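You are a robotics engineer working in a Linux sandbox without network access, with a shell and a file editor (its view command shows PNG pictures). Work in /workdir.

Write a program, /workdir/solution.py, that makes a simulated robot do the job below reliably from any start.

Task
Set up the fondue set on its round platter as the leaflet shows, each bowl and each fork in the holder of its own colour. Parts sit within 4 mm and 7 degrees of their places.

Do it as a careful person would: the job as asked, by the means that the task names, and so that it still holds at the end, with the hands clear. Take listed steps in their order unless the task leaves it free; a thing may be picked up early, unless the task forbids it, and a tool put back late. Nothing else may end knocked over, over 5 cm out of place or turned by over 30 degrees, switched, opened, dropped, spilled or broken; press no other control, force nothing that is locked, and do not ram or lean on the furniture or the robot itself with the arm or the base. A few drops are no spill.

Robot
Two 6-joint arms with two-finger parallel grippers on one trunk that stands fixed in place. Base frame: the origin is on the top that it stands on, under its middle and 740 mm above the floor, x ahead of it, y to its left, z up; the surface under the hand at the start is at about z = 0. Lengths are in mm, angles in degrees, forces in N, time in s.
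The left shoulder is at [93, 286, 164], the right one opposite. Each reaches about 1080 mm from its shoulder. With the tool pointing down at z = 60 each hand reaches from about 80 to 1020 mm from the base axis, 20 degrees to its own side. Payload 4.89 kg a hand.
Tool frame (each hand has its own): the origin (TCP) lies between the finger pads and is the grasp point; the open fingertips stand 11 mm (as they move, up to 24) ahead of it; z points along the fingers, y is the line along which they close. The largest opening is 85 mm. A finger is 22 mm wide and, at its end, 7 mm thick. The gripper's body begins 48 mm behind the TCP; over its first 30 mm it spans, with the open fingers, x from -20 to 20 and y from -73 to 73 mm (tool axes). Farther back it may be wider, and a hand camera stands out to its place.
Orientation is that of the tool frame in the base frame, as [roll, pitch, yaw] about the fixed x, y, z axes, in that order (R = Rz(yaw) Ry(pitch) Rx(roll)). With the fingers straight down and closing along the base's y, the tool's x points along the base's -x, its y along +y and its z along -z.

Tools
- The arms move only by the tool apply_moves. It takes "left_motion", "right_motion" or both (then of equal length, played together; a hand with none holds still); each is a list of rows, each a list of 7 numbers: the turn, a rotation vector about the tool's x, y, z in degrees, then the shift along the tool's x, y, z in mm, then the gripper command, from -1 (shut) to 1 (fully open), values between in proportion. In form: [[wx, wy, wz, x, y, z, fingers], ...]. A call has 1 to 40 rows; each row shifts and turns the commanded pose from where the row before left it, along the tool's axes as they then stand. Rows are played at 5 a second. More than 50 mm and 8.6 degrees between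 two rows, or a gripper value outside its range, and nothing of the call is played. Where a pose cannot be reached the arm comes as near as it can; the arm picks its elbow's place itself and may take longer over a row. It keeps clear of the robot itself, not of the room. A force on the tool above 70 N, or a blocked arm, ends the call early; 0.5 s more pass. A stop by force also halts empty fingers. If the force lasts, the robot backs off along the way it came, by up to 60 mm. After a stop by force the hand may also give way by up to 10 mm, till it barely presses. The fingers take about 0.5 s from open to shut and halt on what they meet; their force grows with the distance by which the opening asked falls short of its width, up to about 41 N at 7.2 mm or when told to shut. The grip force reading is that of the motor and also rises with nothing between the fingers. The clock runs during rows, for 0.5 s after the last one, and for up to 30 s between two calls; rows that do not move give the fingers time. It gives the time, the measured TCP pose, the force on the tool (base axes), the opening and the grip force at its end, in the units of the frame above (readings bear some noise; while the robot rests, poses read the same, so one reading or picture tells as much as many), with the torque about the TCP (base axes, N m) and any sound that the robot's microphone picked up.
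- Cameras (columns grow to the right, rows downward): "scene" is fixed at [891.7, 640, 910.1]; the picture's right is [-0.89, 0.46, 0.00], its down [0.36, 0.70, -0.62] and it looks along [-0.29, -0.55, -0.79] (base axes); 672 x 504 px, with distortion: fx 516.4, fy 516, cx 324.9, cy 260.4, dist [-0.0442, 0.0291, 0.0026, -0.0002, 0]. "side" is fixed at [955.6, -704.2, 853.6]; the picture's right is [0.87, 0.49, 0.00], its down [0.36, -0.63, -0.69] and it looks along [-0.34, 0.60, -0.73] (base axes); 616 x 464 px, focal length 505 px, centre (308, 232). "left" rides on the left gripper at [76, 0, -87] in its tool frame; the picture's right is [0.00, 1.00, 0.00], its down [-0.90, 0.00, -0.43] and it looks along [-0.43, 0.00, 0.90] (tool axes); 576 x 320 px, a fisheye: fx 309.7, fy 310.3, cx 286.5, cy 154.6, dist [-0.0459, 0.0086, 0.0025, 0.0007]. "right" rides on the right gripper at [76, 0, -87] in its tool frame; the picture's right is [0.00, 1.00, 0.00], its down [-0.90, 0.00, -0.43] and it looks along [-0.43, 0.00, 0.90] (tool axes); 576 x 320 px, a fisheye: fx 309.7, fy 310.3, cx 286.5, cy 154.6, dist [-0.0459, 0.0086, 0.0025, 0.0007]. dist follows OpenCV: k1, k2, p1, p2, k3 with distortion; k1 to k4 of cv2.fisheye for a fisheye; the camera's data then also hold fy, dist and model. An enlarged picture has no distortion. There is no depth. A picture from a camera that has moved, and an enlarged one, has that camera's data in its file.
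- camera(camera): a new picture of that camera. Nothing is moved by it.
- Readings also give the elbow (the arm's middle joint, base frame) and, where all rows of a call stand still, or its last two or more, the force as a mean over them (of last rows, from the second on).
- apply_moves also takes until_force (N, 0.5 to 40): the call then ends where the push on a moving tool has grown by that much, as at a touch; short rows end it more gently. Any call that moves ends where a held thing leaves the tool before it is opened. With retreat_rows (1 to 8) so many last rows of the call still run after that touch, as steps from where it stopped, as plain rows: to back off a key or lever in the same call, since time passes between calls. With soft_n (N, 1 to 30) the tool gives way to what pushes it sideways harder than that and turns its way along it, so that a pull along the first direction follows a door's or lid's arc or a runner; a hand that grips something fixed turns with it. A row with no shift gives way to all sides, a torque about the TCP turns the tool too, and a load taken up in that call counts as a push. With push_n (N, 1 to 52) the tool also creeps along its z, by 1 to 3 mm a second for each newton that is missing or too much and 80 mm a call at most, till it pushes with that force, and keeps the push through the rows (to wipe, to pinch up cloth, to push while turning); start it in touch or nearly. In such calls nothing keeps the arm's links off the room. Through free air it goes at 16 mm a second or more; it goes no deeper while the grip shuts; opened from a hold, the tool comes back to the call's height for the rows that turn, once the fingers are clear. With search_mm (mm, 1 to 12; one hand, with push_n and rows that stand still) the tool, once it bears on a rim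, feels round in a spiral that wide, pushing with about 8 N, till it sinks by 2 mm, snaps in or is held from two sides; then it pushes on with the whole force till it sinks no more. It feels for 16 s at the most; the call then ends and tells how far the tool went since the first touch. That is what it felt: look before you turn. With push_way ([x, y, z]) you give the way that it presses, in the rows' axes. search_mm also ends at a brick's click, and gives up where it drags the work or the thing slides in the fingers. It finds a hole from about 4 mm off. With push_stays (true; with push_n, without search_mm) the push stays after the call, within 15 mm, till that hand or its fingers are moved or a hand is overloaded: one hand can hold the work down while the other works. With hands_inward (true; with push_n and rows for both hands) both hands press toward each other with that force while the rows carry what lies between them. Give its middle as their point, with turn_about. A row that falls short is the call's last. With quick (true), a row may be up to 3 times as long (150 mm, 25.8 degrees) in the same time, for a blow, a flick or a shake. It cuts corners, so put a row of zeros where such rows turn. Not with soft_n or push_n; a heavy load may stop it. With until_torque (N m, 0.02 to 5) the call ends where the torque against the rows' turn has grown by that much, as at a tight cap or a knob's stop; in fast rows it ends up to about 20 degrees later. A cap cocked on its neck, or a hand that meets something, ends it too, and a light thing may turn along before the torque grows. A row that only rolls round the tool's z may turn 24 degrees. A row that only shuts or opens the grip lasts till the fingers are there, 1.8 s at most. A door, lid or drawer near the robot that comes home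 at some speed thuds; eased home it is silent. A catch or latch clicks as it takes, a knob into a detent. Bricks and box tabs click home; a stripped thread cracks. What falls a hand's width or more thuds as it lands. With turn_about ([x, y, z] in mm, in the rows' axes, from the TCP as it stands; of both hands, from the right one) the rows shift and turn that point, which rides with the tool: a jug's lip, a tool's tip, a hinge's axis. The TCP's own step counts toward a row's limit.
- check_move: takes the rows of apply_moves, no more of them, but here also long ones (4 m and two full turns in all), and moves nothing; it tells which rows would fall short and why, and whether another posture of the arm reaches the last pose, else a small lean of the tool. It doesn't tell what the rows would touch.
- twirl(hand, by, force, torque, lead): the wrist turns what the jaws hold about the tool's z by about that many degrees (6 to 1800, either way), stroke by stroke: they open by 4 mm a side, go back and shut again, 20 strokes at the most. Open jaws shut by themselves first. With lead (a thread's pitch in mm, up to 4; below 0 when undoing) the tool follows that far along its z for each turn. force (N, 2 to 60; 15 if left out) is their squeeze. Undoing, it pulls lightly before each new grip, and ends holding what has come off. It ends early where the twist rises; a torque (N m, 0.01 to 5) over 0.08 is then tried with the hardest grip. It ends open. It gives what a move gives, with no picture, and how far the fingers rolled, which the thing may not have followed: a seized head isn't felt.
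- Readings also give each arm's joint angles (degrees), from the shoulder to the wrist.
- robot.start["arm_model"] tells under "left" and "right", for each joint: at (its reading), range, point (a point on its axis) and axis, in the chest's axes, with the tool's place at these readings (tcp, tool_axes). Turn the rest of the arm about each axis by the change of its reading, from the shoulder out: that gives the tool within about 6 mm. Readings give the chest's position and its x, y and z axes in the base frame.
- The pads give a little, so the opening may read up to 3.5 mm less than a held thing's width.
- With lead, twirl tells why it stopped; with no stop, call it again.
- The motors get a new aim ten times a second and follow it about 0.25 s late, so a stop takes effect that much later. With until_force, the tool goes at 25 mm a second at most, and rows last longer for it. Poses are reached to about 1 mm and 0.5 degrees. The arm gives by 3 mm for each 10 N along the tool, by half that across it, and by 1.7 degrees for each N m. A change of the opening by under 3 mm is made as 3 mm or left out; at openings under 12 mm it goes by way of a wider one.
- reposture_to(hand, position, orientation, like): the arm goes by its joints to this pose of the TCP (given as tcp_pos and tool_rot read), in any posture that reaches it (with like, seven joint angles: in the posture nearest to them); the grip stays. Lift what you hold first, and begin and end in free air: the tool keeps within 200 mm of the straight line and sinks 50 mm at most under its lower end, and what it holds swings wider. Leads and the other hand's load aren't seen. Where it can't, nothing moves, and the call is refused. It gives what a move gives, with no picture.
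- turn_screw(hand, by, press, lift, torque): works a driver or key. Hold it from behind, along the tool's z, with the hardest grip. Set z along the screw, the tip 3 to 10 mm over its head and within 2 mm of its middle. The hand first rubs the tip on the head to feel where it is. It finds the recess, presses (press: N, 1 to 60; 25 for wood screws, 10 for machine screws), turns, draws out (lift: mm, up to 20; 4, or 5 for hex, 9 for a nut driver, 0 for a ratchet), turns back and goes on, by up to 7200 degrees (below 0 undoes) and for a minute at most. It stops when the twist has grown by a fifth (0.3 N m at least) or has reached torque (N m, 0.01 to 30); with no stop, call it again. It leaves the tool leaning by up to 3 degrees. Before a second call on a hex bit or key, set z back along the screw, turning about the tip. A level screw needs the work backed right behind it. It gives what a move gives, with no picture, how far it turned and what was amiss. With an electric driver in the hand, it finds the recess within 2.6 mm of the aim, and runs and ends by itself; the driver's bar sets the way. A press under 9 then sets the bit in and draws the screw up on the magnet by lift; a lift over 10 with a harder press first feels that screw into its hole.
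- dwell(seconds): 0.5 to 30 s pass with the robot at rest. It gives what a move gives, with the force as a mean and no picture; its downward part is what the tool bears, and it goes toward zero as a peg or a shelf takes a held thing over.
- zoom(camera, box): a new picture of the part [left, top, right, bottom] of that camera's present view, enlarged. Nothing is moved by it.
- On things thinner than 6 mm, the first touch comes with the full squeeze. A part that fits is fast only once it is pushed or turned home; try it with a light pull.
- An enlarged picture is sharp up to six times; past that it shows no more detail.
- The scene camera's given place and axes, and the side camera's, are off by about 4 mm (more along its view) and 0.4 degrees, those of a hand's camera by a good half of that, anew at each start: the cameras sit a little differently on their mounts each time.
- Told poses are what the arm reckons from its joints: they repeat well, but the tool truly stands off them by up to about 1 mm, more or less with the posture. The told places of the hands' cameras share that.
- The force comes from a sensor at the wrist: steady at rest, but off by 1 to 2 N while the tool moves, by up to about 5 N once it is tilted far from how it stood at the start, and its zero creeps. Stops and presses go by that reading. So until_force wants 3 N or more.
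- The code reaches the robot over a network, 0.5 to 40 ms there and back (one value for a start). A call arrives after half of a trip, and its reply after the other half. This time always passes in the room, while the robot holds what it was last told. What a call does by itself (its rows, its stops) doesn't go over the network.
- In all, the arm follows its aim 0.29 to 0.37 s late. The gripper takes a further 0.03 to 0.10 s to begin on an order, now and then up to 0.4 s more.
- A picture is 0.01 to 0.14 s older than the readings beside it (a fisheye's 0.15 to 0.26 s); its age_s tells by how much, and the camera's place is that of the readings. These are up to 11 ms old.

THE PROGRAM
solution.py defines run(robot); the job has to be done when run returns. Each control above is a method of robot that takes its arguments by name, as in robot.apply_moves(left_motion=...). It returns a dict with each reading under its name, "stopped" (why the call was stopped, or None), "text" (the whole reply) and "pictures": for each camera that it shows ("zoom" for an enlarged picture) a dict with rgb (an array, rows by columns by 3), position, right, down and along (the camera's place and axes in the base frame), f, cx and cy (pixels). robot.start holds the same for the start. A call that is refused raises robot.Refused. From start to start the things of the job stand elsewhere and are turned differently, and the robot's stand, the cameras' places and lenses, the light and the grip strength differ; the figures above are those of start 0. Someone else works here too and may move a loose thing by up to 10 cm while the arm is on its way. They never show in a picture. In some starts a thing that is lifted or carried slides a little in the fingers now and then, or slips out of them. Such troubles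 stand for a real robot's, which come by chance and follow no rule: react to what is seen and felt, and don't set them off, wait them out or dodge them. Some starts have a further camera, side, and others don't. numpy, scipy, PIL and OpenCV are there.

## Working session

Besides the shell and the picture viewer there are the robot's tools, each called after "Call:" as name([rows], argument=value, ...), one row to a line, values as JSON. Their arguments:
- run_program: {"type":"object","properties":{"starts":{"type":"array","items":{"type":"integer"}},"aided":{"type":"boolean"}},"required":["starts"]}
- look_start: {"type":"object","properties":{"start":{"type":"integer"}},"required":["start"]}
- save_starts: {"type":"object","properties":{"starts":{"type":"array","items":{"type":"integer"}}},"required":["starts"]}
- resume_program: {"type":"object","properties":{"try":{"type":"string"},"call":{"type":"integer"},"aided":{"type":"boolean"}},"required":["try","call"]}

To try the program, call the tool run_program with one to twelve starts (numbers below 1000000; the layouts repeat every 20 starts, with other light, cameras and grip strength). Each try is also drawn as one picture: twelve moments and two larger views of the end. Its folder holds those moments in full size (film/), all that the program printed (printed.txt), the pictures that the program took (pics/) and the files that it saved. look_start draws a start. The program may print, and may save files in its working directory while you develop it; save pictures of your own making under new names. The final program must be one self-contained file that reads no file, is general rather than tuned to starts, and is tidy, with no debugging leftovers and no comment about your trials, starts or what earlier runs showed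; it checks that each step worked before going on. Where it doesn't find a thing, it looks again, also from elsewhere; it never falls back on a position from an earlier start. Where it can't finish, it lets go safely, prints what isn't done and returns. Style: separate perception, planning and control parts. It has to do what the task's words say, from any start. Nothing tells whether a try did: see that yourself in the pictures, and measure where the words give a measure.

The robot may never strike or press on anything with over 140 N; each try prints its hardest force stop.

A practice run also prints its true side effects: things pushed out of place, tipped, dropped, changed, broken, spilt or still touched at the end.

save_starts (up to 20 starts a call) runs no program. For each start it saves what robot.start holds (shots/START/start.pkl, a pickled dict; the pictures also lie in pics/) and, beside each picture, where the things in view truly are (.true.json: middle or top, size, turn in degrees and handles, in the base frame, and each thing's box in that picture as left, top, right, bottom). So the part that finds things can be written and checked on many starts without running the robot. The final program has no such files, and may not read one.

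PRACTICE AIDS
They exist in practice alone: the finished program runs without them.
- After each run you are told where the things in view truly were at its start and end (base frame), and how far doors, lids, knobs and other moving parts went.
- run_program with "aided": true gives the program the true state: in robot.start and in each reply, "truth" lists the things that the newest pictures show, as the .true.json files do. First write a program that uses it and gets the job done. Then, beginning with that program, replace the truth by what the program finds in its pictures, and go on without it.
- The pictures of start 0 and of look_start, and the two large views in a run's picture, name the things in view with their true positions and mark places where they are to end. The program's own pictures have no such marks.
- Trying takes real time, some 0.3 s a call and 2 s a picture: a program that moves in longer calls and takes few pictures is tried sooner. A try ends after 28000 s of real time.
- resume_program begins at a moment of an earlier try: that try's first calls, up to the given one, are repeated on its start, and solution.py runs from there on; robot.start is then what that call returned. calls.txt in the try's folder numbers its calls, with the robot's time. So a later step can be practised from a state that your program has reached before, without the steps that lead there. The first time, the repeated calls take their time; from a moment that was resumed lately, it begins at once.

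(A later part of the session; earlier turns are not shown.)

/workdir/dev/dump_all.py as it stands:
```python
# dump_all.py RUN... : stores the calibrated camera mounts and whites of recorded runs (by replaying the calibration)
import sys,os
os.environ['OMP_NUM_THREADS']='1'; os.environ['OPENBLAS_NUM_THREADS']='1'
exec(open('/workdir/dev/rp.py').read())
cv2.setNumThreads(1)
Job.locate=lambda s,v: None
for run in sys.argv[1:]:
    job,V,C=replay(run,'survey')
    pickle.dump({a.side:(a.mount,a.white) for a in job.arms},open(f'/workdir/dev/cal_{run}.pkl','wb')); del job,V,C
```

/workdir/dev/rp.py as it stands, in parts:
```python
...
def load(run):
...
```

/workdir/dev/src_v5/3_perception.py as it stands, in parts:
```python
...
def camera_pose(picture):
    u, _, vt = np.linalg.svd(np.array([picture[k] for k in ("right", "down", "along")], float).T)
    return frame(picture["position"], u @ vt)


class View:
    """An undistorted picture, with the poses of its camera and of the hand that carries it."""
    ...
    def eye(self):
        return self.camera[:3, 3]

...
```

```bash
cd /workdir && cat src/6_*.py; sed -n 1,200p src/7_*.py
```

```text
# =============================================================================
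# Control: moving a hand, feeling with it, taking pictures
# =============================================================================

class Mishap(Exception):
    """A step did not go as planned."""


class OutOfReach(Mishap):
    """A move was not begun because the arm has no room for it."""


class Arm:
    """One arm with its gripper and camera. All moves start from the measured pose."""

    def __init__(self, robot, side):
        self.robot, self.side = robot, side
        self.reading = robot.start
        self.sign = 1 if side == "left" else -1
        self.limb = Limb(robot.start["arm_model"][side]["point"][0][:2])
        self.asked, self.parked, self.white = WIDEST, False, (200, 200, 200)
        self.held = self.origin = None      # the held part's pose in the tool frame, and where it was taken from
        self.lens = robot.start["pictures"][side]
        self.mount = inv(self.pose) @ camera_pose(self.lens)

    def _read(self, name):
        return np.array(self.reading[f"{self.side}_{name}"], float)

    @property
    def pose(self):
        axes = Rotation.from_euler("xyz", self._read("tool_rot"), degrees=True).as_matrix()
        return frame(self._read("tcp_pos"), axes)

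    @property
    def opening(self):
        return float(self._read("grip_width"))

    def holds(self, width):
        """Whether the fingers are shut on something of this width."""
        return abs(self.opening - width + 1) < 3.5 and self.opening > self.asked + 0.8

    def _play(self, steps, **options):
        """Plays steps (turn and shift); returns why they were stopped, if they were."""
        command = float(np.clip(2 * self.asked / WIDEST - 1, -1, 1))
        rows = [[float(value) for value in step] + [command] for step in steps]
        for first in range(0, len(rows), 40):
            motion = {f"{self.side}_motion": rows[first:first + 40]}
            try:
                self.reading = self.robot.apply_moves(**motion, **options)
            except self.robot.Refused as refusal:
                raise Mishap(f"a move was refused: {refusal}") from refusal
            if self.reading["stopped"]:
                return self.reading["stopped"]
        return None

    def _steps(self, goals, stride, swing):
        steps, now = [], self.pose
        least = min(0.0, self.limb.spare(now)) - 5
        for goal in goals:
            for pose in self.limb.way(now, goal, stride, swing):
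                if self.limb.spare(pose) < least:
                    raise OutOfReach(f"the {self.side} arm has no room to get there")
                step = inv(now) @ pose
                steps.append([*rotation_vector(step), *step[:3, 3]])
                now = pose
        return steps

    def move(self, *goals, stride=30.0, swing=8.0, rest=2):
        """Goes through free air by way of these poses."""
        stop = self._play(self._steps(goals, stride, swing) + [np.zeros(6)] * rest)
        miss = norm(self.pose[:3, 3] - goals[-1][:3, 3])
        if stop or miss > 15:
            raise Mishap(f"the {self.side} hand fell short by {miss:.0f} mm ({stop})")

    def feel(self, goal, force, stride):
        """Goes toward the goal until something pushes back; tells whether it did."""
        return bool(self._play(self._steps([goal], stride, 2.0), until_force=force))

    def probe(self, force, radius):
        """Presses down and feels round in a spiral for a hole."""
        self._play([np.zeros(6)] * 10, push_n=force, search_mm=radius, push_way=(-self.pose[2, :3]).tolist())

    def rest(self, rows=3):
        self._play([np.zeros(6)] * rows)

    def set_fingers(self, opening, rows=3):
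        self.asked = float(np.clip(opening, 0, WIDEST))
        self.rest(rows)

    def look(self, points=None):
        """An enlarged picture that takes in these points, or the middle of the view."""
        height, width = self.lens["rgb"].shape[:2]
        low, high = np.array([(width - height) / 2, 0]), np.array([(width + height) / 2, height])
        if points is not None:
            local = carry(inv(self.pose @ self.mount), points)
            aside = norm(local[:, :2], axis=1, keepdims=True) + 1e-6
            angle = np.arctan2(aside, local[:, 2:])
            pixels = local[:, :2] / aside * self.lens["f"] * angle * (1 + self.lens["dist"][0] * angle ** 2)
            pixels = np.clip(pixels + [self.lens["cx"], self.lens["cy"]], [60, 0], [width - 60, height])
            size = np.clip(np.ptp(pixels, axis=0).max(), 96, [width - 120, height])
            low = np.clip((pixels.min(0) + pixels.max(0) - size) / 2, 0, [width, height] - size)
            high = low + size
        picture = self.robot.zoom(camera=self.side, box=[int(v) for v in (*low, *high)])["pictures"]["zoom"]
        return View(picture, self.pose, self.mount, self.opening, self.white)



# =============================================================================
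# The job
# =============================================================================

class Job:
    """Finds the parts, fits them one by one in the leaflet's order, and checks each step."""
    SWEEP = ((520, 410, 20), (400, 410, 25), (400, 150, 25), (520, 150, 20), (630, 150, 12), (630, 410, 12))
    SWEEP_SHIFTS = ((0, 0), (-30, 50), (-15, -45))
    TRIES = 6

    def __init__(self, robot):
        self.arms = [Arm(robot, side) for side in ("left", "right")]
        self.scene = Scene()
        self.sweep_shifts = cycle(self.SWEEP_SHIFTS)

    # ---- getting about

    def other(self, arm):
        return self.arms[arm is self.arms[0]]

    def rise(self, arm):
        arm.move(way_up(arm.limb, arm.pose, 330), rest=0)

    def park(self, arm):
        if not arm.parked:
            self.rise(arm)
            arm.move(camera_at(450, 480 * arm.sign, 470), rest=0)
            arm.parked = True

    def take_turn(self, arm):
        self.park(self.other(arm))
        arm.parked = False

    def travel(self, arm, goal, terrain, part=None):
        load = carry(arm.held, part.kind.hull) if part else np.zeros((0, 3))
        arm.move(*route(terrain, arm.limb, arm.pose, goal, max(arm.opening, arm.asked), load))

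    # ---- looking round

    def sweep(self):
        """Views from above of the whole table, as a list for each arm; each sweep looks from other places."""
        views, (ahead, aside) = {}, next(self.sweep_shifts)
        for arm in self.arms:
            self.take_turn(arm)
            self.rise(arm)
            arm.asked, views[arm] = WIDEST, []
            for x, y, pitch in self.SWEEP:
                with suppress(OutOfReach):
                    arm.move(camera_at(x + ahead, (y + aside) * arm.sign, 470, pitch=pitch))
                    views[arm].append(arm.look())
        return views

    def calibrate(self, arm, sweep):
        """Finds where the hand's camera really sits, from views of the platter with the hand turned."""
        self.take_turn(arm)
        arm.white = white_of(sweep)
        x, y = self.scene.platter[:2, 3]
        for height in (260, 280):
            views = []
            for tool in [camera_at(x - 40, y, height + 160, pitch=18)] + [
                    shift(x, y, height) @ turn(z=yaw) @ DOWN @ shift(50, aside)
                    for yaw, aside in ((-90, 0), (0, -90), (0, 90), (90, 0))]:
                arm.move(tool)
                views.append(arm.look())
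            solved = hand_eye(views, self.scene.platter)
            if solved:
                arm.mount, self.scene.platter = solved
                for view in sweep + views:
                    view.mount, view.white = arm.mount, arm.white
                trace("calibrated", arm.side, pt(arm.mount), pt(solved[1]))
                return views
        raise Mishap(f"the {arm.side} camera could not be calibrated")

    def survey(self):
        """The first look round: finds the platter, calibrates the cameras on it, and finds all else."""
        scene, sweeps = self.scene, self.sweep()
        views = sum(sweeps.values(), [])
        scene.platter = find_platter(Overview(views))
        if scene.platter is None:
            raise Mishap("the platter was not found")
        for arm in self.arms:
            close = self.calibrate(arm, sweeps[arm])
        scene.parts = parts_list(holder_colours(close, scene.platter, RING_PLACES, 27.2, 6),
                                 holder_colours(close, scene.platter, TUBE_PLACES, 8.7, 60))
        scene.parts[-5:] = sorted(scene.parts[-5:], key=lambda part: scene.seat_of(part)[1, 3])
        del close
        self.locate(views)

    def take_stock(self):
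        """Looks round again and brings the whole scene up to date."""
        scene, views = self.scene, sum(self.sweep().values(), [])
        found = fit(views, scene.assembly(), scene.platter, (10, 10, 0, 0, 0, 4))
        trace("stock", pt(found.pose), found.score)
        platter = found.pose if found.score > 0.2 else find_platter(Overview(views))
        if platter is None:
            raise Mishap("the platter was not found")
        scene.platter = platter
        self.locate(views)

    def look_round(self):
        """Looks over the table, again and from other places as long as something is not found."""
        for _ in self.SWEEP_SHIFTS:
            try:
                self.take_stock() if self.scene.parts else self.survey()
            except Mishap as mishap:
                print(f"Looking round: {mishap}")
                continue
            if all(part.pose is not None for part in self.scene.parts):
                return

    def locate(self, views):
        """Notes where the leaflet and the loose parts are, and which fitted parts have left their places."""
        scene, overview = self.scene, Overview(views)
        leaflet = find_leaflet(views, scene.platter)
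        if leaflet:
            scene.leaflet = leaflet_points(leaflet.pose, 1.5)
            for arm in self.arms:
                arm.limb.obstacle = leaflet_points(leaflet.pose, 15)
        loose = [part for part in scene.parts if not part.fitted]
        for part in loose:
            part.pose = None
        for part in sorted(loose, key=lambda part: (part.sort == "cup", -part.kind.radius)):
            found = self.spot(overview, part)
            scene.note_loose(part, found and found.pose)
        for part in reversed(scene.parts):
            if part.fitted and not (part.cover and part.cover.fitted):
                self.recheck(overview, part)

    def recheck(self, overview, part):
        """Takes a fitted part as loose again if it does not show in its place but clearly somewhere else."""
        kind, scene, lean = part.kind, self.scene, 8 * bool(part.kind.lean)
        there = fit(overview.views, kind.model, scene.pose_of(part), (2, 2, 1, lean, lean, 0), scene.solids(part),
                    count=1000)
        trace("  there?", part.name, there.score, len(there.scores))
        if there.score < 0.23:
            found = self.spot(overview, part)
            if found and found.merit > 0.7 and apart(found.pose, scene.pose_of(part)) > 8:
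                scene.note_loose(part, found.pose)
            elif there.scores and there.score < 0.1 and not found:
                scene.note_loose(part, None)

    def spot(self, overview, part):
        """The fit of a loose part, if the overview shows it; places where it proved not to be count less."""
        scene, kind = self.scene, part.kind

        def merit(found):
            return found.merit - 0.1 * sum(apart(found.pose, pose) < 30 for pose in part.missed_at)

        def vacant(on_platter=None):
            return lambda place: scene.is_vacant(place, part) and on_platter in (None, scene.is_on_platter(place))

        searches = [lambda: find_parts(overview, kind, part.paint, vacant(False), (0.0, MAT_TOP))]
        if part.left_at is not None:
            searches.append(lambda: find_near(overview.views, kind, part.paint, part.left_at, scene.solids(part)))
        if kind.bar:
            searches.append(lambda: find_lying(overview, kind, part.paint, vacant(), scene.solids(part)))
        else:
            searches.append(lambda: find_parts(overview, kind, part.paint, vacant(True), (PLATTER_TOP + 3,)))
        fits = []
        for look in searches:
            if max(map(merit, fits), default=0) < 0.9:
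                fits += [found for found in look() if found.score > 0.2 and found.paint > 0.45 and found.pose[2, 3] > -10]
        trace("  spot", part.name, *[x for f in sorted(fits, key=merit)[:-3:-1] for x in (pt(f.pose), f.score, f.paint)])
        return max(fits, key=merit, default=None)

    # ---- taking a part up

    def plan_grip(self, arm, part, planned=None):
        """The best grip on a loose part, and whether it is the planned one and leaves the hand room."""
        scene, kind, seen = self.scene, part.kind, part.pose
        source, target = scene.terrain(part), scene.terrain(part, part.holder, other_hand=False)
        seat, poses = (None, kind.poses_alike(seen)) if part.is_lying_rod else (scene.seat_of(part), [seen])
        choices = [(*choose_grip(source, target, arm.limb, kind, pose, seat, planned if pose is seen else None), pose)
                   for pose in poses]
        grip, cost, part.pose = min(choices, key=lambda choice: choice[1])
        if grip is None:
            raise Mishap(f"the {arm.side} arm cannot reach it")
        trace("grip", part.name, pt(part.pose @ grip @ DOWN), cost)
        return grip, part.pose is seen and np.array_equal(grip, planned) and cost < TOUCHING

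    def inspect(self, arm, part, grip):
        """Looks at a loose part from the side and from over its grip, and ends hovering there."""
        kind, terrain, others = part.kind, self.scene.terrain(), self.scene.solids(part)
        views = []
        for tool in viewpoints(terrain, arm.limb, part.pose, kind, part.raised(kind.clearance) @ grip, arm.asked):
            self.travel(arm, tool, terrain)
            views.append(arm.look(surroundings(kind, part.pose, 12)))
        found = close_fit(views, kind, part.pose, others)
        trace("inspect", part.name, pt(found.pose), np.array(found.scores) * 100, painted(views, part.paint, found.pose))
        if len(found.scores) < 2 or min(found.scores) < 0.2:
            part.missed_at.append(part.pose)
            raise Mishap("it is not where it was seen")
        self.scene.note_loose(part, found.pose)

    def approach(self, arm, part):
        """Comes to hover over a loose part, looks at it closely, and returns the grip for it."""
        arm.asked = min(WIDEST, part.kind.width + APPROACH)
        grip, _ = self.plan_grip(arm, part)
        for _ in range(4):
```

```bash
cd /workdir && sed -n 200,430p src/7_*.py
```

```text
        for _ in range(4):
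            self.inspect(arm, part, grip)
            grip, settled = self.plan_grip(arm, part, grip)
            if settled:
                return grip
        raise Mishap("there is no room to take hold of it")

    def grasp(self, arm, part, grip):
        """Goes down round the part, shuts the fingers, and notes its pose in them."""
        kind, tool = part.kind, part.pose @ grip
        arm.move(part.raised(kind.clearance - 14) @ grip)
        touched = arm.feel(tool, 6, 5)
        trace("at grip", touched, (inv(tool) @ arm.pose)[:3, 3])
        if touched and norm(arm.pose[:3, 3] - tool[:3, 3]) > 3:
            raise Mishap("the fingers met something on the way down")
        view = arm.look(surroundings(kind, part.pose, 8))
        found = fit([view], kind.shown(part.pose), part.pose, (3, 3, 2, 1, 1, 2 * bool(kind.period)),
                    self.scene.solids(part), (0, 0, kind.tips), count=1000)
        trace("  confirm", pt(inv(part.pose) @ found.pose), found.score, painted([view], part.paint, found.pose))
        if found.score < 0.22:
            raise Mishap("it is no longer between the fingers")
        arm.held, arm.origin = squeezed(inv(arm.pose) @ part.pose, grip), part.pose
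        arm.set_fingers(kind.width - 12, 4)
        self.check_hold(arm, part)

    def lift(self, arm, part):
        rise = part.kind.stand.height + 12 if part.is_standing_rod else 20
        arm.move(part.raised(rise) @ inv(part.pose) @ arm.pose, stride=10)
        if part.is_lying_rod:
            arm.move(way_out(self.scene.terrain(part), arm.pose @ arm.held, part.kind.hull) @ arm.pose, stride=10)
        trace("lifted", arm.opening)
        self.check_hold(arm, part)

    def check_hold(self, arm, part):
        if not arm.holds(part.kind.width):
            raise Mishap("the fingers do not hold it")

    def hand_over(self, giver, part):
        """Holds a rod that was lying upright, lets the other hand take it from above, and returns that arm."""
        scene, taker = self.scene, self.other(giver)
        terrain = scene.terrain(part)
        self.travel(giver, meeting_pose(terrain, giver.limb, taker.limb, giver.held, part.kind.hull), terrain, part)
        self.check_hold(giver, part)
        part.pose, taker.parked = giver.pose @ giver.held, False
        trace("presented", pt(part.pose), giver.pose[:3, 3])
        with scene.keeping_off(hand_bulk(giver.pose, giver.opening)):
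            self.grasp(taker, part, self.approach(taker, part))
        taker.origin, giver.held = part.stood_at, None
        giver.set_fingers(45)
        giver.move(giver.pose @ shift(z=-70), stride=15)
        self.travel(giver, camera_at(450, 480 * giver.sign, 470), terrain)
        giver.parked = True
        return taker

    # ---- setting a part down

    def see_held(self, arm, part, goal):
        """Looks at the held part over its goal and updates its pose in the fingers, which it may have slid in."""
        self.check_hold(arm, part)
        views = [arm.look(np.vstack([surroundings(part.kind, pose, 10) for pose in (arm.pose @ arm.held, goal)])),
                 arm.look()]
        arm.held = held_pose(views, part.kind, arm.held)
        return views

    def see_platter(self, views, part, pose):
        """Updates the poses of the platter and the part's holder from views that show the part at this pose."""
        scene, hiding = self.scene, placed(part.kind.model, pose)
        found = fit(views, scene.assembly(part), scene.platter, (6, 6, 3, 0, 0, 3), hiding)
        trace("  platter", pt(found.pose), np.array(found.scores) * 100)
        if found.score < 0.2:
            raise Mishap("the platter is not where it was seen")
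        scene.platter = found.pose
        if part.holder:
            found = fit(views, part.holder.kind.model, scene.pose_of(part.holder), (2.5, 2.5, 0, 0, 0, 0),
                        scene.solids(part, part.holder) + hiding, count=500)
            trace("  holder", (found.pose - scene.platter)[:2, 3], found.score)
            if found.score > 0.25:
                scene.note_fitted(part.holder, found.pose)

    def lower(self, arm, part, goal):
        """Lowers the held part by touch and tells whether it went home; if not, lifts it again."""
        kind, tool = part.kind, goal @ inv(arm.held)

        def gap():
            return arm.pose[2, 3] - tool[2, 3]

        arm.move(shift(z=kind.depth + 4) @ tool, stride=10)
        touched = arm.feel(tool if kind.fall else shift(z=-8) @ tool, 5, 1.5)
        trace("    gap", touched, (arm.pose - tool)[:3, 3])
        if kind.firm and gap() > SEATED:
            arm.probe(10, 4)
            trace("    probed", (arm.pose - tool)[:3, 3])
        self.check_hold(arm, part)
        if gap() <= SEATED and (touched or kind.fall):
            return True
        arm.move(shift(z=kind.depth + HOVER - gap()) @ arm.pose, stride=10)
        return False

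    def lean(self, arm, part):
        """Rests a fork against the rim of its holder, on its foot; let go upright, it would topple and skid."""
        foot = frame((arm.pose @ arm.held)[:3, 3]) @ turn(z=heading(arm.pose))
        outward = np.sign(foot[:2, 1] @ (foot - self.scene.platter)[:2, 3])
        leant = foot @ shift(y=outward * (part.kind.play + 0.9)) @ turn(x=-outward * part.kind.lean)
        arm.move(shift(z=1.5) @ arm.pose, shift(z=1.5) @ leant @ inv(foot) @ arm.pose, stride=2)
        arm.feel(shift(z=-8) @ arm.pose, 4, 1)

    def seat(self, arm, part):
        """Carries the part to its holder, lowers it until it is home, and lets go."""
        scene, kind = self.scene, part.kind
        spin, _ = choose_spin(scene.terrain(part, part.holder), arm.limb, kind, scene.seat_of(part), arm.held)

        def goal(height=0.0):
            return shift(z=kind.fall + height) @ scene.seat_of(part) @ turn(z=spin)

        trace("seat", pt(goal() @ inv(arm.held) @ DOWN), _)
        self.travel(arm, goal(kind.depth + HOVER) @ inv(arm.held), scene.terrain(part), part)
        for offset in offsets(kind.play, 5 if kind.firm else 18):
            views = self.see_held(arm, part, goal())
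            self.see_platter(views, part, arm.pose @ arm.held)
            if not kind.period:
                spin = heading(inv(scene.seat_of(part)) @ arm.pose @ arm.held)
            if self.lower(arm, part, shift(*offset) @ goal()):
                if kind.lean:
                    self.lean(arm, part)
                part.left_at = goal(-kind.fall)
                return self.let_go(arm, part)
        raise Mishap("it does not go into its holder")

    def let_go(self, arm, part):
        kind, arm.held = part.kind, None
        arm.set_fingers(max(arm.asked, max(arm.opening, kind.width) + RELEASE))
        arm.move(shift(z=kind.clearance + 5) @ arm.pose, stride=15)

    def verify(self, arm, part):
        """Looks whether the part that was let go sits in its place."""
        scene, kind, part.pose = self.scene, part.kind, None
        place = inv(scene.platter) @ part.left_at
        arm.set_fingers(WIDEST)
        views = [arm.look(), arm.look(surroundings(kind, part.left_at, 28 if kind.lean else 14))]
        self.see_platter(views, part, part.left_at)
        found = seated_fit(views[1], kind, part.paint, scene.platter @ place, scene.solids())
        if found is None:
            raise Mishap("it does not sit in its place")
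        scene.note_fitted(part, found.pose)

    def put_back(self, arm, part):
        """Sets a held part down where it was taken from."""
        if arm.origin is None:
            raise Mishap("there is no place to put it back")
        part.pose, kind = arm.origin, part.kind
        goal = part.left_at = part.home()
        rise = kind.stand.height + 12 if part.is_standing_rod else 20
        self.travel(arm, shift(z=rise) @ goal @ inv(arm.held), self.scene.terrain(part), part)
        for offset in offsets(kind.play) if part.is_standing_rod else ():
            self.see_held(arm, part, goal)
            if self.lower(arm, part, shift(*offset) @ goal):
                return
        arm.feel(shift(z=-15) @ goal @ inv(arm.held), 5, 2)

    def free_hand(self, arm, part):
        """After a mishap: sets down what the hand holds, opens it and draws it back."""
        arm.rest()
        if arm.held is not None and arm.holds(part.kind.width):
            try:
                self.take_turn(arm)
                self.put_back(arm, part)
            except Mishap:
                if arm.holds(part.kind.width):
                    arm.feel(shift(z=-(arm.pose @ arm.held)[2, 3] - 5) @ arm.pose, 5, 4)
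        self.let_go(arm, part)

    # ---- the whole

    def install(self, part):
        """One try at fitting a part; it ends with the part seen in its place, or with a mishap."""
        if part.pose is None:
            raise Mishap("it was not found")
        arm = min(self.arms, key=lambda arm: norm(carry(part.pose, (0, 0, part.kind.tips))[:2] - arm.limb.base))
        self.take_turn(arm)
        grip = self.approach(arm, part)
        if self.scene.is_seated(part, part.pose):
            return self.scene.note_fitted(part, part.pose)
        self.grasp(arm, part, grip)
        self.lift(arm, part)
        if part.is_lying_rod:
            arm = self.hand_over(arm, part)
        self.seat(arm, part)
        self.verify(arm, part)

    def assemble(self):
        """Fits the parts in the leaflet's order; within one step, a part that gave trouble waits for the others.

        After each mishap, and at the end, everything is looked over again.
        """
        tries = Counter()
        while missing := [part for part in self.scene.parts if not part.fitted]:
            part = min((part for part in missing if part.sort == missing[0].sort), key=lambda part: tries[part])
            tries[part] += 1
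            if tries[part] > self.TRIES:
                return
            try:
                self.install(part)
            except Mishap as mishap:
                print(f"{part.name}: {mishap}")
                trace("MISHAP", part.name, mishap)
                for arm in sorted(self.arms, key=lambda arm: arm.held is not None):
                    with suppress(Mishap):
                        if not arm.parked:
                            self.free_hand(arm, part)
            if not part.fitted or len(missing) == 1:
                self.look_round()

    def run(self):
        self.look_round()
        self.assemble()
        for arm in self.arms:
            with suppress(Mishap):
                self.park(arm)
        missing = [part.name for part in self.scene.parts if not part.fitted]
        if missing or not self.scene.parts:
            print("Not done:", ", ".join(missing) or "everything")
        else:
            print("The fondue set is complete.")


def run(robot):
    Job(robot).run()
```

```bash
cd /workdir && cat dev/pics.py dev/hl.py dev/rp.py dev/dump_forks.py; ls runs | tail -30; cat /tmp/a.py
```

```text
# pics.py RUN a b [cols] [size]: lists / draws the zoom pictures of a final (unrecorded) run, by picture number
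import sys,json; exec(open('/workdir/dev/rp.py').read())
run=sys.argv[1]; fs=sorted(glob.glob(f'/workdir/runs/{run}/pics/*_zoom.png'),key=lambda f:int(f.split('/')[-1].split('_')[0]))
num=lambda f:int(f.split('/')[-1].split('_')[0])
if sys.argv[2]=='list':
    print(' '.join('%d:%s'%(num(f),','.join('%d'%x for x in json.load(open(f[:-3]+'json'))['position'])) for f in fs if int(sys.argv[3])<=num(f)<=int(sys.argv[4])))
else:
    ks=[int(k) for k in sys.argv[2].split(',')]; ims=[]
    for f in fs:
        if num(f) in ks: im=cv2.imread(f)[...,::-1].copy(); cv2.putText(im,str(num(f)),(3,22),0,.8,(255,255,0),2); ims.append(im)
    sheet(ims,int(sys.argv[3]),int(sys.argv[4]))
exec(open('/workdir/dev/rp.py').read())
def mkview(d):
    v=View.__new__(View); v.image=d['rgb'].astype(np.float32); v.size=np.array(v.image.shape[1::-1]); v.focal=d['f']; v.centre=d['c']
    v.tool,v.mount,v.opening,v.white=d['tool'],d['mount'],d['opening'],d['white']; v._fields={}; v._paints={}; return v
def held(sort=None):
    for f in sorted(glob.glob('/workdir/dev/held_*.pkl')):
        for d in pickle.load(open(f,'rb')):
            if sort in(None,d['sort']): d['run']=f.split('held_')[1][:-4]; d['views']=[mkview(v) for v in d['views']]; yield d
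import re
def rviews(run,ks=None):
    """calibrated views of a recording (needs dev/dump_all.py)"""
    C=load(run)
    if 'left' not in C[0][2].get('pictures',{}): C[0][2].update({k:v for k,v in pickle.load(open('/workdir/shots/0/start.pkl','rb')).items() if k in('pictures','arm_model')})
    cal=pickle.load(open(f'/workdir/dev/cal_{run}.pkl','rb')); arms={h:Arm(Fake(C),h) for h in cal}; V={}
    for i,(n,kw,rep) in enumerate(C):
        if n=='apply_moves':
            for h in arms:
                if h+'_motion' in kw: arms[h].reading=rep
        if n=='zoom' and (ks is None or i in ks):
            p=rep['pictures']['zoom']; a=arms[kw['camera']]; m,w=cal[a.side]
            V[i]=View(p,a.pose,m,a.opening,w); V[i].side=a.side
    return V
def tr(run,pat):
    """(call, pose, line) of trace lines that match"""
    out=[]
    for l in open(f'/workdir/runs/{run}/trace.txt'):
        if re.search(pat,l):
            m=re.search(r'\((\S+) (\S+) (\S+) h(\S+) t',l); x=[float(a) for a in m.groups()] if m else [0]*4
            out.append((int(l[1:].split()[0]),shift(*x[:3])@turn(z=x[3]),l.strip()))
    return out
def truth_at(run,n,name,_c={}):
    if run not in _c:
        f=open(f'/workdir/runs/{run}/calls.pkl','rb'); L=[]
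        while True:
            try: r=pickle.load(f)[2]
            except Exception: break
            T=r.get('truth') or []; L.append(T.get('things',[]) if isinstance(T,dict) else T)
        _c[run]=L
    for k in range(n,-1,-1):
        t=[t for t in _c[run][k] if name in t['name']]
        if t: return t
# offline helpers: loads src into this namespace, reads recorded runs, draws overlays
import glob,pickle,sys,time
_fs=sorted(glob.glob('/workdir/src/[1-7]*.py'))
for _f in _fs: exec(compile(open(_f).read(),_f,'exec'))
View.rgb=property(lambda s: np.clip(s.image,0,255).astype(np.uint8))
np.set_printoptions(precision=2,suppress=True,linewidth=200)
def trace(*a): print(*[round(float(x),2) if isinstance(x,(float,np.floating)) else x for x in a])
def pt(T): return '(%.1f %.1f %.1f h%.1f t%.1f)' % (*T[:3, 3], heading(T), tilt(T))
def load(run):
    d=f'/workdir/runs/{run}' if not run.startswith('/') else run
    f=open(glob.glob(d+'/**/calls.pkl',recursive=True)[0],'rb'); out=[]
    while True:
        try: n,kw,rep=pickle.load(f)
        except Exception: break
        for p in rep.get('pictures',{}).values(): p['rgb']=cv2.imdecode(p['rgb'],1)
        out.append((n,kw,rep))
    return out
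class Fake:
    class Refused(Exception): pass
    def __init__(s,calls): s.start=calls[0][2]; s.calls=calls; s.n=0
    def __getattr__(s,name):
        def call(**kw):
            s.n+=1
            if s.n>=len(s.calls) or s.calls[s.n][0]!=name: raise SystemExit(f'diverged at {s.n}')
            return s.calls[s.n][2]
        return call
def views(calls):
    arms={h:Arm(Fake(calls),h) for h in('left','right')}; V={}
    for i,(n,kw,rep) in enumerate(calls):
        if n=='apply_moves':
            for h in arms:
                if h+'_motion' in kw: arms[h].reading=rep
        if n=='zoom':
            p=rep['pictures']['zoom']; a=arms.get(kw['camera'])
            V[i]=View(p,a.pose,a.mount,a.opening) if a else View(p,camera_pose(p),np.eye(4)); V[i].side=kw['camera']
    return V
def draw(v,items=(),tag='',mask=False):
    im=v.rgb.copy()
    if mask: im[v.free<.5]//=2; im[v.free<.5]+=np.uint8([0,0,90])
    for m,T in items:
        o=Outline(v,m,T)
        if len(o.points):
            for u in o.pixels(T[None])[0]: cv2.circle(im,(int(u[0]*16),int(u[1]*16)),14,(0,255,255),-1,cv2.LINE_AA,4)
    cv2.putText(im,str(tag),(3,16),0,.55,(255,255,0),2); return im
def sheet(ims,cols=4,sz=400,out='/workdir/v/a.png'):
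    L=[]
    for im in ims:
        k=sz/max(im.shape[:2]); im=cv2.resize(im,None,fx=k,fy=k,interpolation=cv2.INTER_AREA); c=np.zeros((sz,sz,3),np.uint8); c[:im.shape[0],:im.shape[1]]=im[:sz,:sz]; L.append(c)
    while len(L)%cols: L.append(np.zeros_like(L[0]))
    cv2.imwrite(out,np.vstack([np.hstack(L[i:i+cols]) for i in range(0,len(L),cols)])[...,::-1])
def replay(run,until=None):
    """replays the job on a recording; returns job, views (all looks in order, with .n), calls"""
    C=load(run); rb=Fake(C); job=Job(rb); V={}
    old=Arm.look
    def look(s,*a,**k):
        v=old(s,*a,**k); v.n=rb.n; v.side=s.side; V[rb.n]=v; return v
    Arm.look=look
    try: (getattr(job,until) if until else job.run)()
    except (SystemExit,Exception) as e: print('replay ended:',repr(e))
    Arm.look=old
    return job,V,C
def cal_views(run):
    """views with calibrated mounts and white, without replaying the job"""
    C=load(run); V=views(C); ks=[k for k in V if V[k].side!='scene']; S=[V[k] for k in ks[:12]]
    pl=find_platter(Overview(S,(230,-620),(820,620))); P={}
    for h,a,b in(('left',0,12),('right',6,17)):
        m,P[h]=hand_eye([V[k] for k in ks[b:b+5]],pl); w=white_of(S[a:a+6])
        for v in V.values():
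            if v.side==h: v.mount=m; v.white=w
    return V,P,C
exec(open('/workdir/dev/hl.py').read())
out=[]
for run in [f'025_start{s}' for s in (6,8,10,13,14,15)]+[f'022_start{s}' for s in (1,2,4,5,11,12)]:
    hs=[n for n,_,l in tr(run,'inspect .* fork')]
    seats=[n for n,_,l in tr(run,r'\] seat ') if n>hs[0]]
    looks=[min(n for n,_,l in tr(run,'held') if n>s) for s in seats]
    V=rviews(run,{n-1 for n in looks})
    for n in looks:
        v=V[n-1]; out.append(dict(run=run,n=n,rgb=v.rgb,f=v.focal,c=v.centre,tool=v.tool,mount=v.mount,opening=v.opening,white=v.white))
pickle.dump(out,open('/workdir/dev/fork_hover.pkl','wb')); print(len(out))
021_start0
021_start11
021_start12
021_start3
021_start7
021_start9
022_start1
022_start11
022_start12
022_start2
022_start4
022_start5
023_start1
024_start1
025_start10
025_start13
025_start14
025_start15
025_start6
025_start8
026_start14
027_start14
028_start12
029_start14
030_start116
030_start117
030_start118
030_start119
030_start121
030_start125
exec(open('/workdir/dev/hl.py').read())
D=pickle.load(open('/workdir/dev/fork_hover.pkl','rb')); ims=[]
for d in D:
    v=mkview(d); y,z=np.meshgrid(np.arange(-16,16,.25),np.arange(-25,75,.6))
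    P=carry(v.tool,np.dstack([0*y,y,196-z]))
    ims.append(np.uint8(sample(v.image,v.project(P))))
while len(ims)%12: ims.append(ims[0]*0)
cv2.imwrite('/workdir/v/a.png',np.vstack([np.hstack(ims[i:i+12]) for i in range(0,len(ims),12)])[...,::-1]); print(v.focal,v.size,v.scale(P[0,0]))
```

```bash
cd /workdir && python3 dev/pics.py 030_start121 list 395 470 | head -60; sed -n 400,432p runs/030_start121/calls.txt | cut -c1-200
```

```text
403:504,-75,375 404:504,-75,375 406:548,363,399 408:564,442,360 412:571,441,303 417:382,-7,385 418:382,-7,385 428:374,-17,378 429:374,-17,378 435:492,460,470 437:370,459,470 439:370,200,469 441:492,200,469 443:601,200,470 445:600,460,471 450:491,-461,470 452:369,-461,469 454:370,-201,471 456:491,-201,470 459:600,-201,471 461:599,-461,470 465:626,363,398 467:641,441,359 470:646,441,302
400 771.6 s apply_moves
401 771.6 s zoom
402 772.6 s apply_moves
403 774.5 s apply_moves
404 775.4 s apply_moves
405 776.9 s apply_moves
406 776.9 s zoom
407 779.0 s apply_moves
408 779.0 s zoom
409 782.0 s apply_moves
410 782.0 s zoom
411 784.1 s apply_moves
412 784.1 s zoom
413 786.2 s apply_moves
414 786.2 s zoom
415 789.1 s apply_moves
416 789.1 s zoom
417 801.8 s apply_moves
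418 803.7 s apply_moves
419 808.9 s apply_moves
420 808.9 s zoom
421 811.8 s apply_moves
422 811.8 s zoom
423 813.9 s apply_moves
424 816.8 s apply_moves
425 816.9 s zoom
426 818.8 s apply_moves
427 821.7 s apply_moves
428 830.3 s apply_moves
429 830.3 s zoom
430 830.3 s zoom
431 832.4 s apply_moves
432 841.1 s apply_moves
```

```bash
cd /workdir && python3 dev/pics.py 030_start121 417,418,428,429,470,406 3 520 && cp v/a.png v/b.png; python3 dev/pics.py 030_start125 list 430 480;  python3 dev/pics.py 030_start125 446,447,457,458 2 600
```

```text
433:509,-74,377 434:509,-74,377 436:545,363,402 438:561,441,362 441:567,442,302 446:392,-5,384 447:392,-5,384 457:379,-13,378 458:379,-13,378 464:505,364,470 466:384,365,470 468:384,104,470 470:504,105,470 472:614,106,470 474:614,364,471 479:505,-363,471
```

View /workdir/v/b.png

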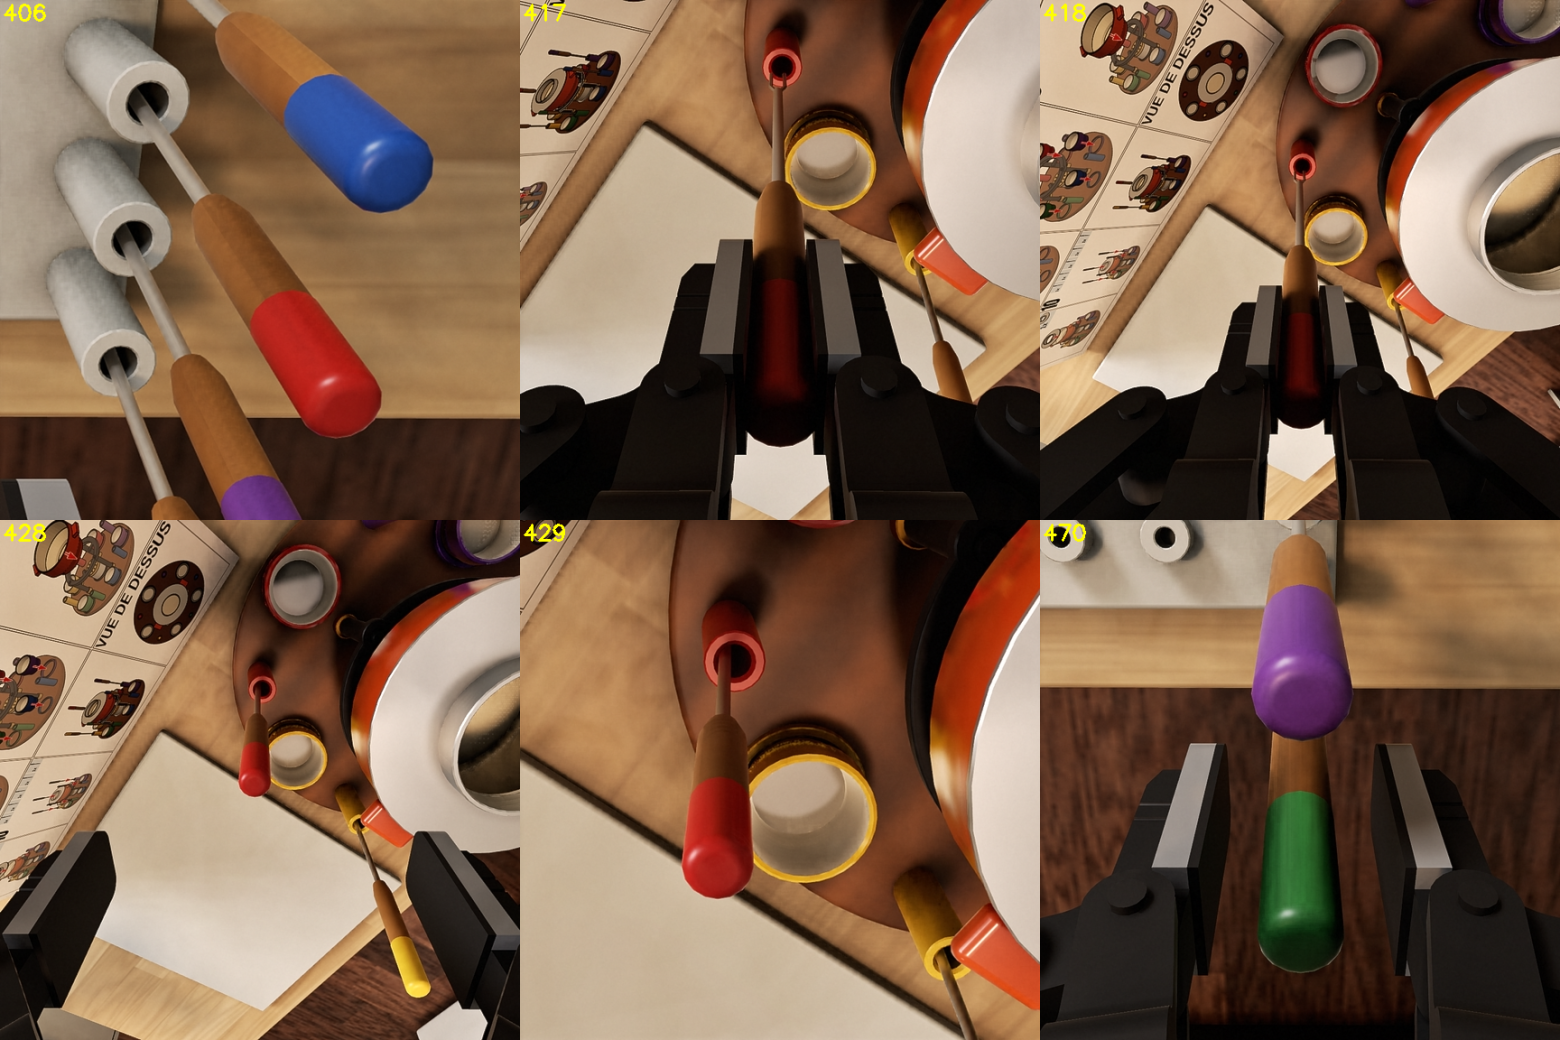

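View /workdir/v/a.png

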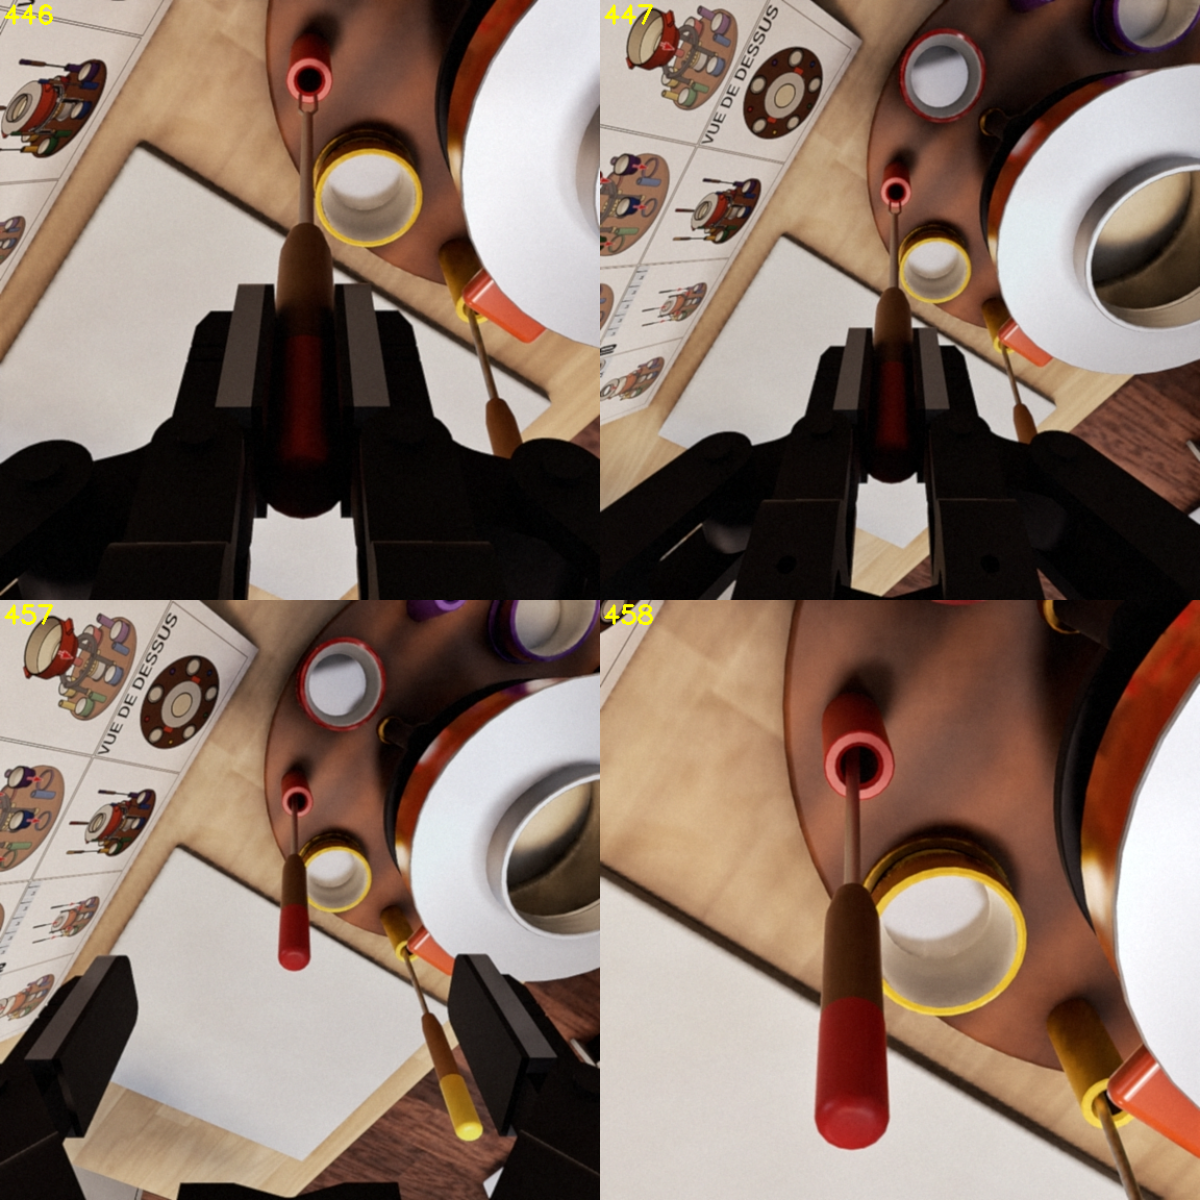

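```bash
cd /workdir && cat > /tmp/b.py <<'E'
import json
exec(open('/workdir/dev/hl.py').read())
def fview(run,n,opening=85):
    f=glob.glob(f'/workdir/runs/{run}/pics/{n:03d}_zoom.png')[0]; p=json.load(open(f[:-3]+'json')); p['rgb']=cv2.imread(f)[...,::-1]
    return View(p,camera_pose(p),np.eye(4),None)
print(open('/workdir/runs/030_start121/printed.txt').read()); print(json.load(open('/workdir/runs/030_start121/pics/429_zoom.json')))
E
python3 /tmp/b.py; ls runs/030_start121; sed -i "s/tr(run,'held')/tr(run,r'\\\\]   held')/" dev/dump_forks.py; grep -n "held" dev/dump_forks.py; python3 dev/dump_forks.py && python3 /tmp/a.py
```

```text
red fork: it does not sit in its place
The fondue set is complete.

{'position': [374.7, -17.5, 378.8], 'right': [0.8088, 0.5868, 0.0378], 'down': [0.5201, -0.7439, 0.4196], 'along': [0.2743, -0.3197, -0.9069], 'f': 959.3, 'cx': 223.7, 'cy': 350.4, 'age_s': 0.229}
calls.txt
film
film.png
pics
printed.txt
solution.py
6:    looks=[min(n for n,_,l in tr(run,r'\]   held') if n>s) for s in seats]
54
639.5 [576 576] 2.055899085661227
```

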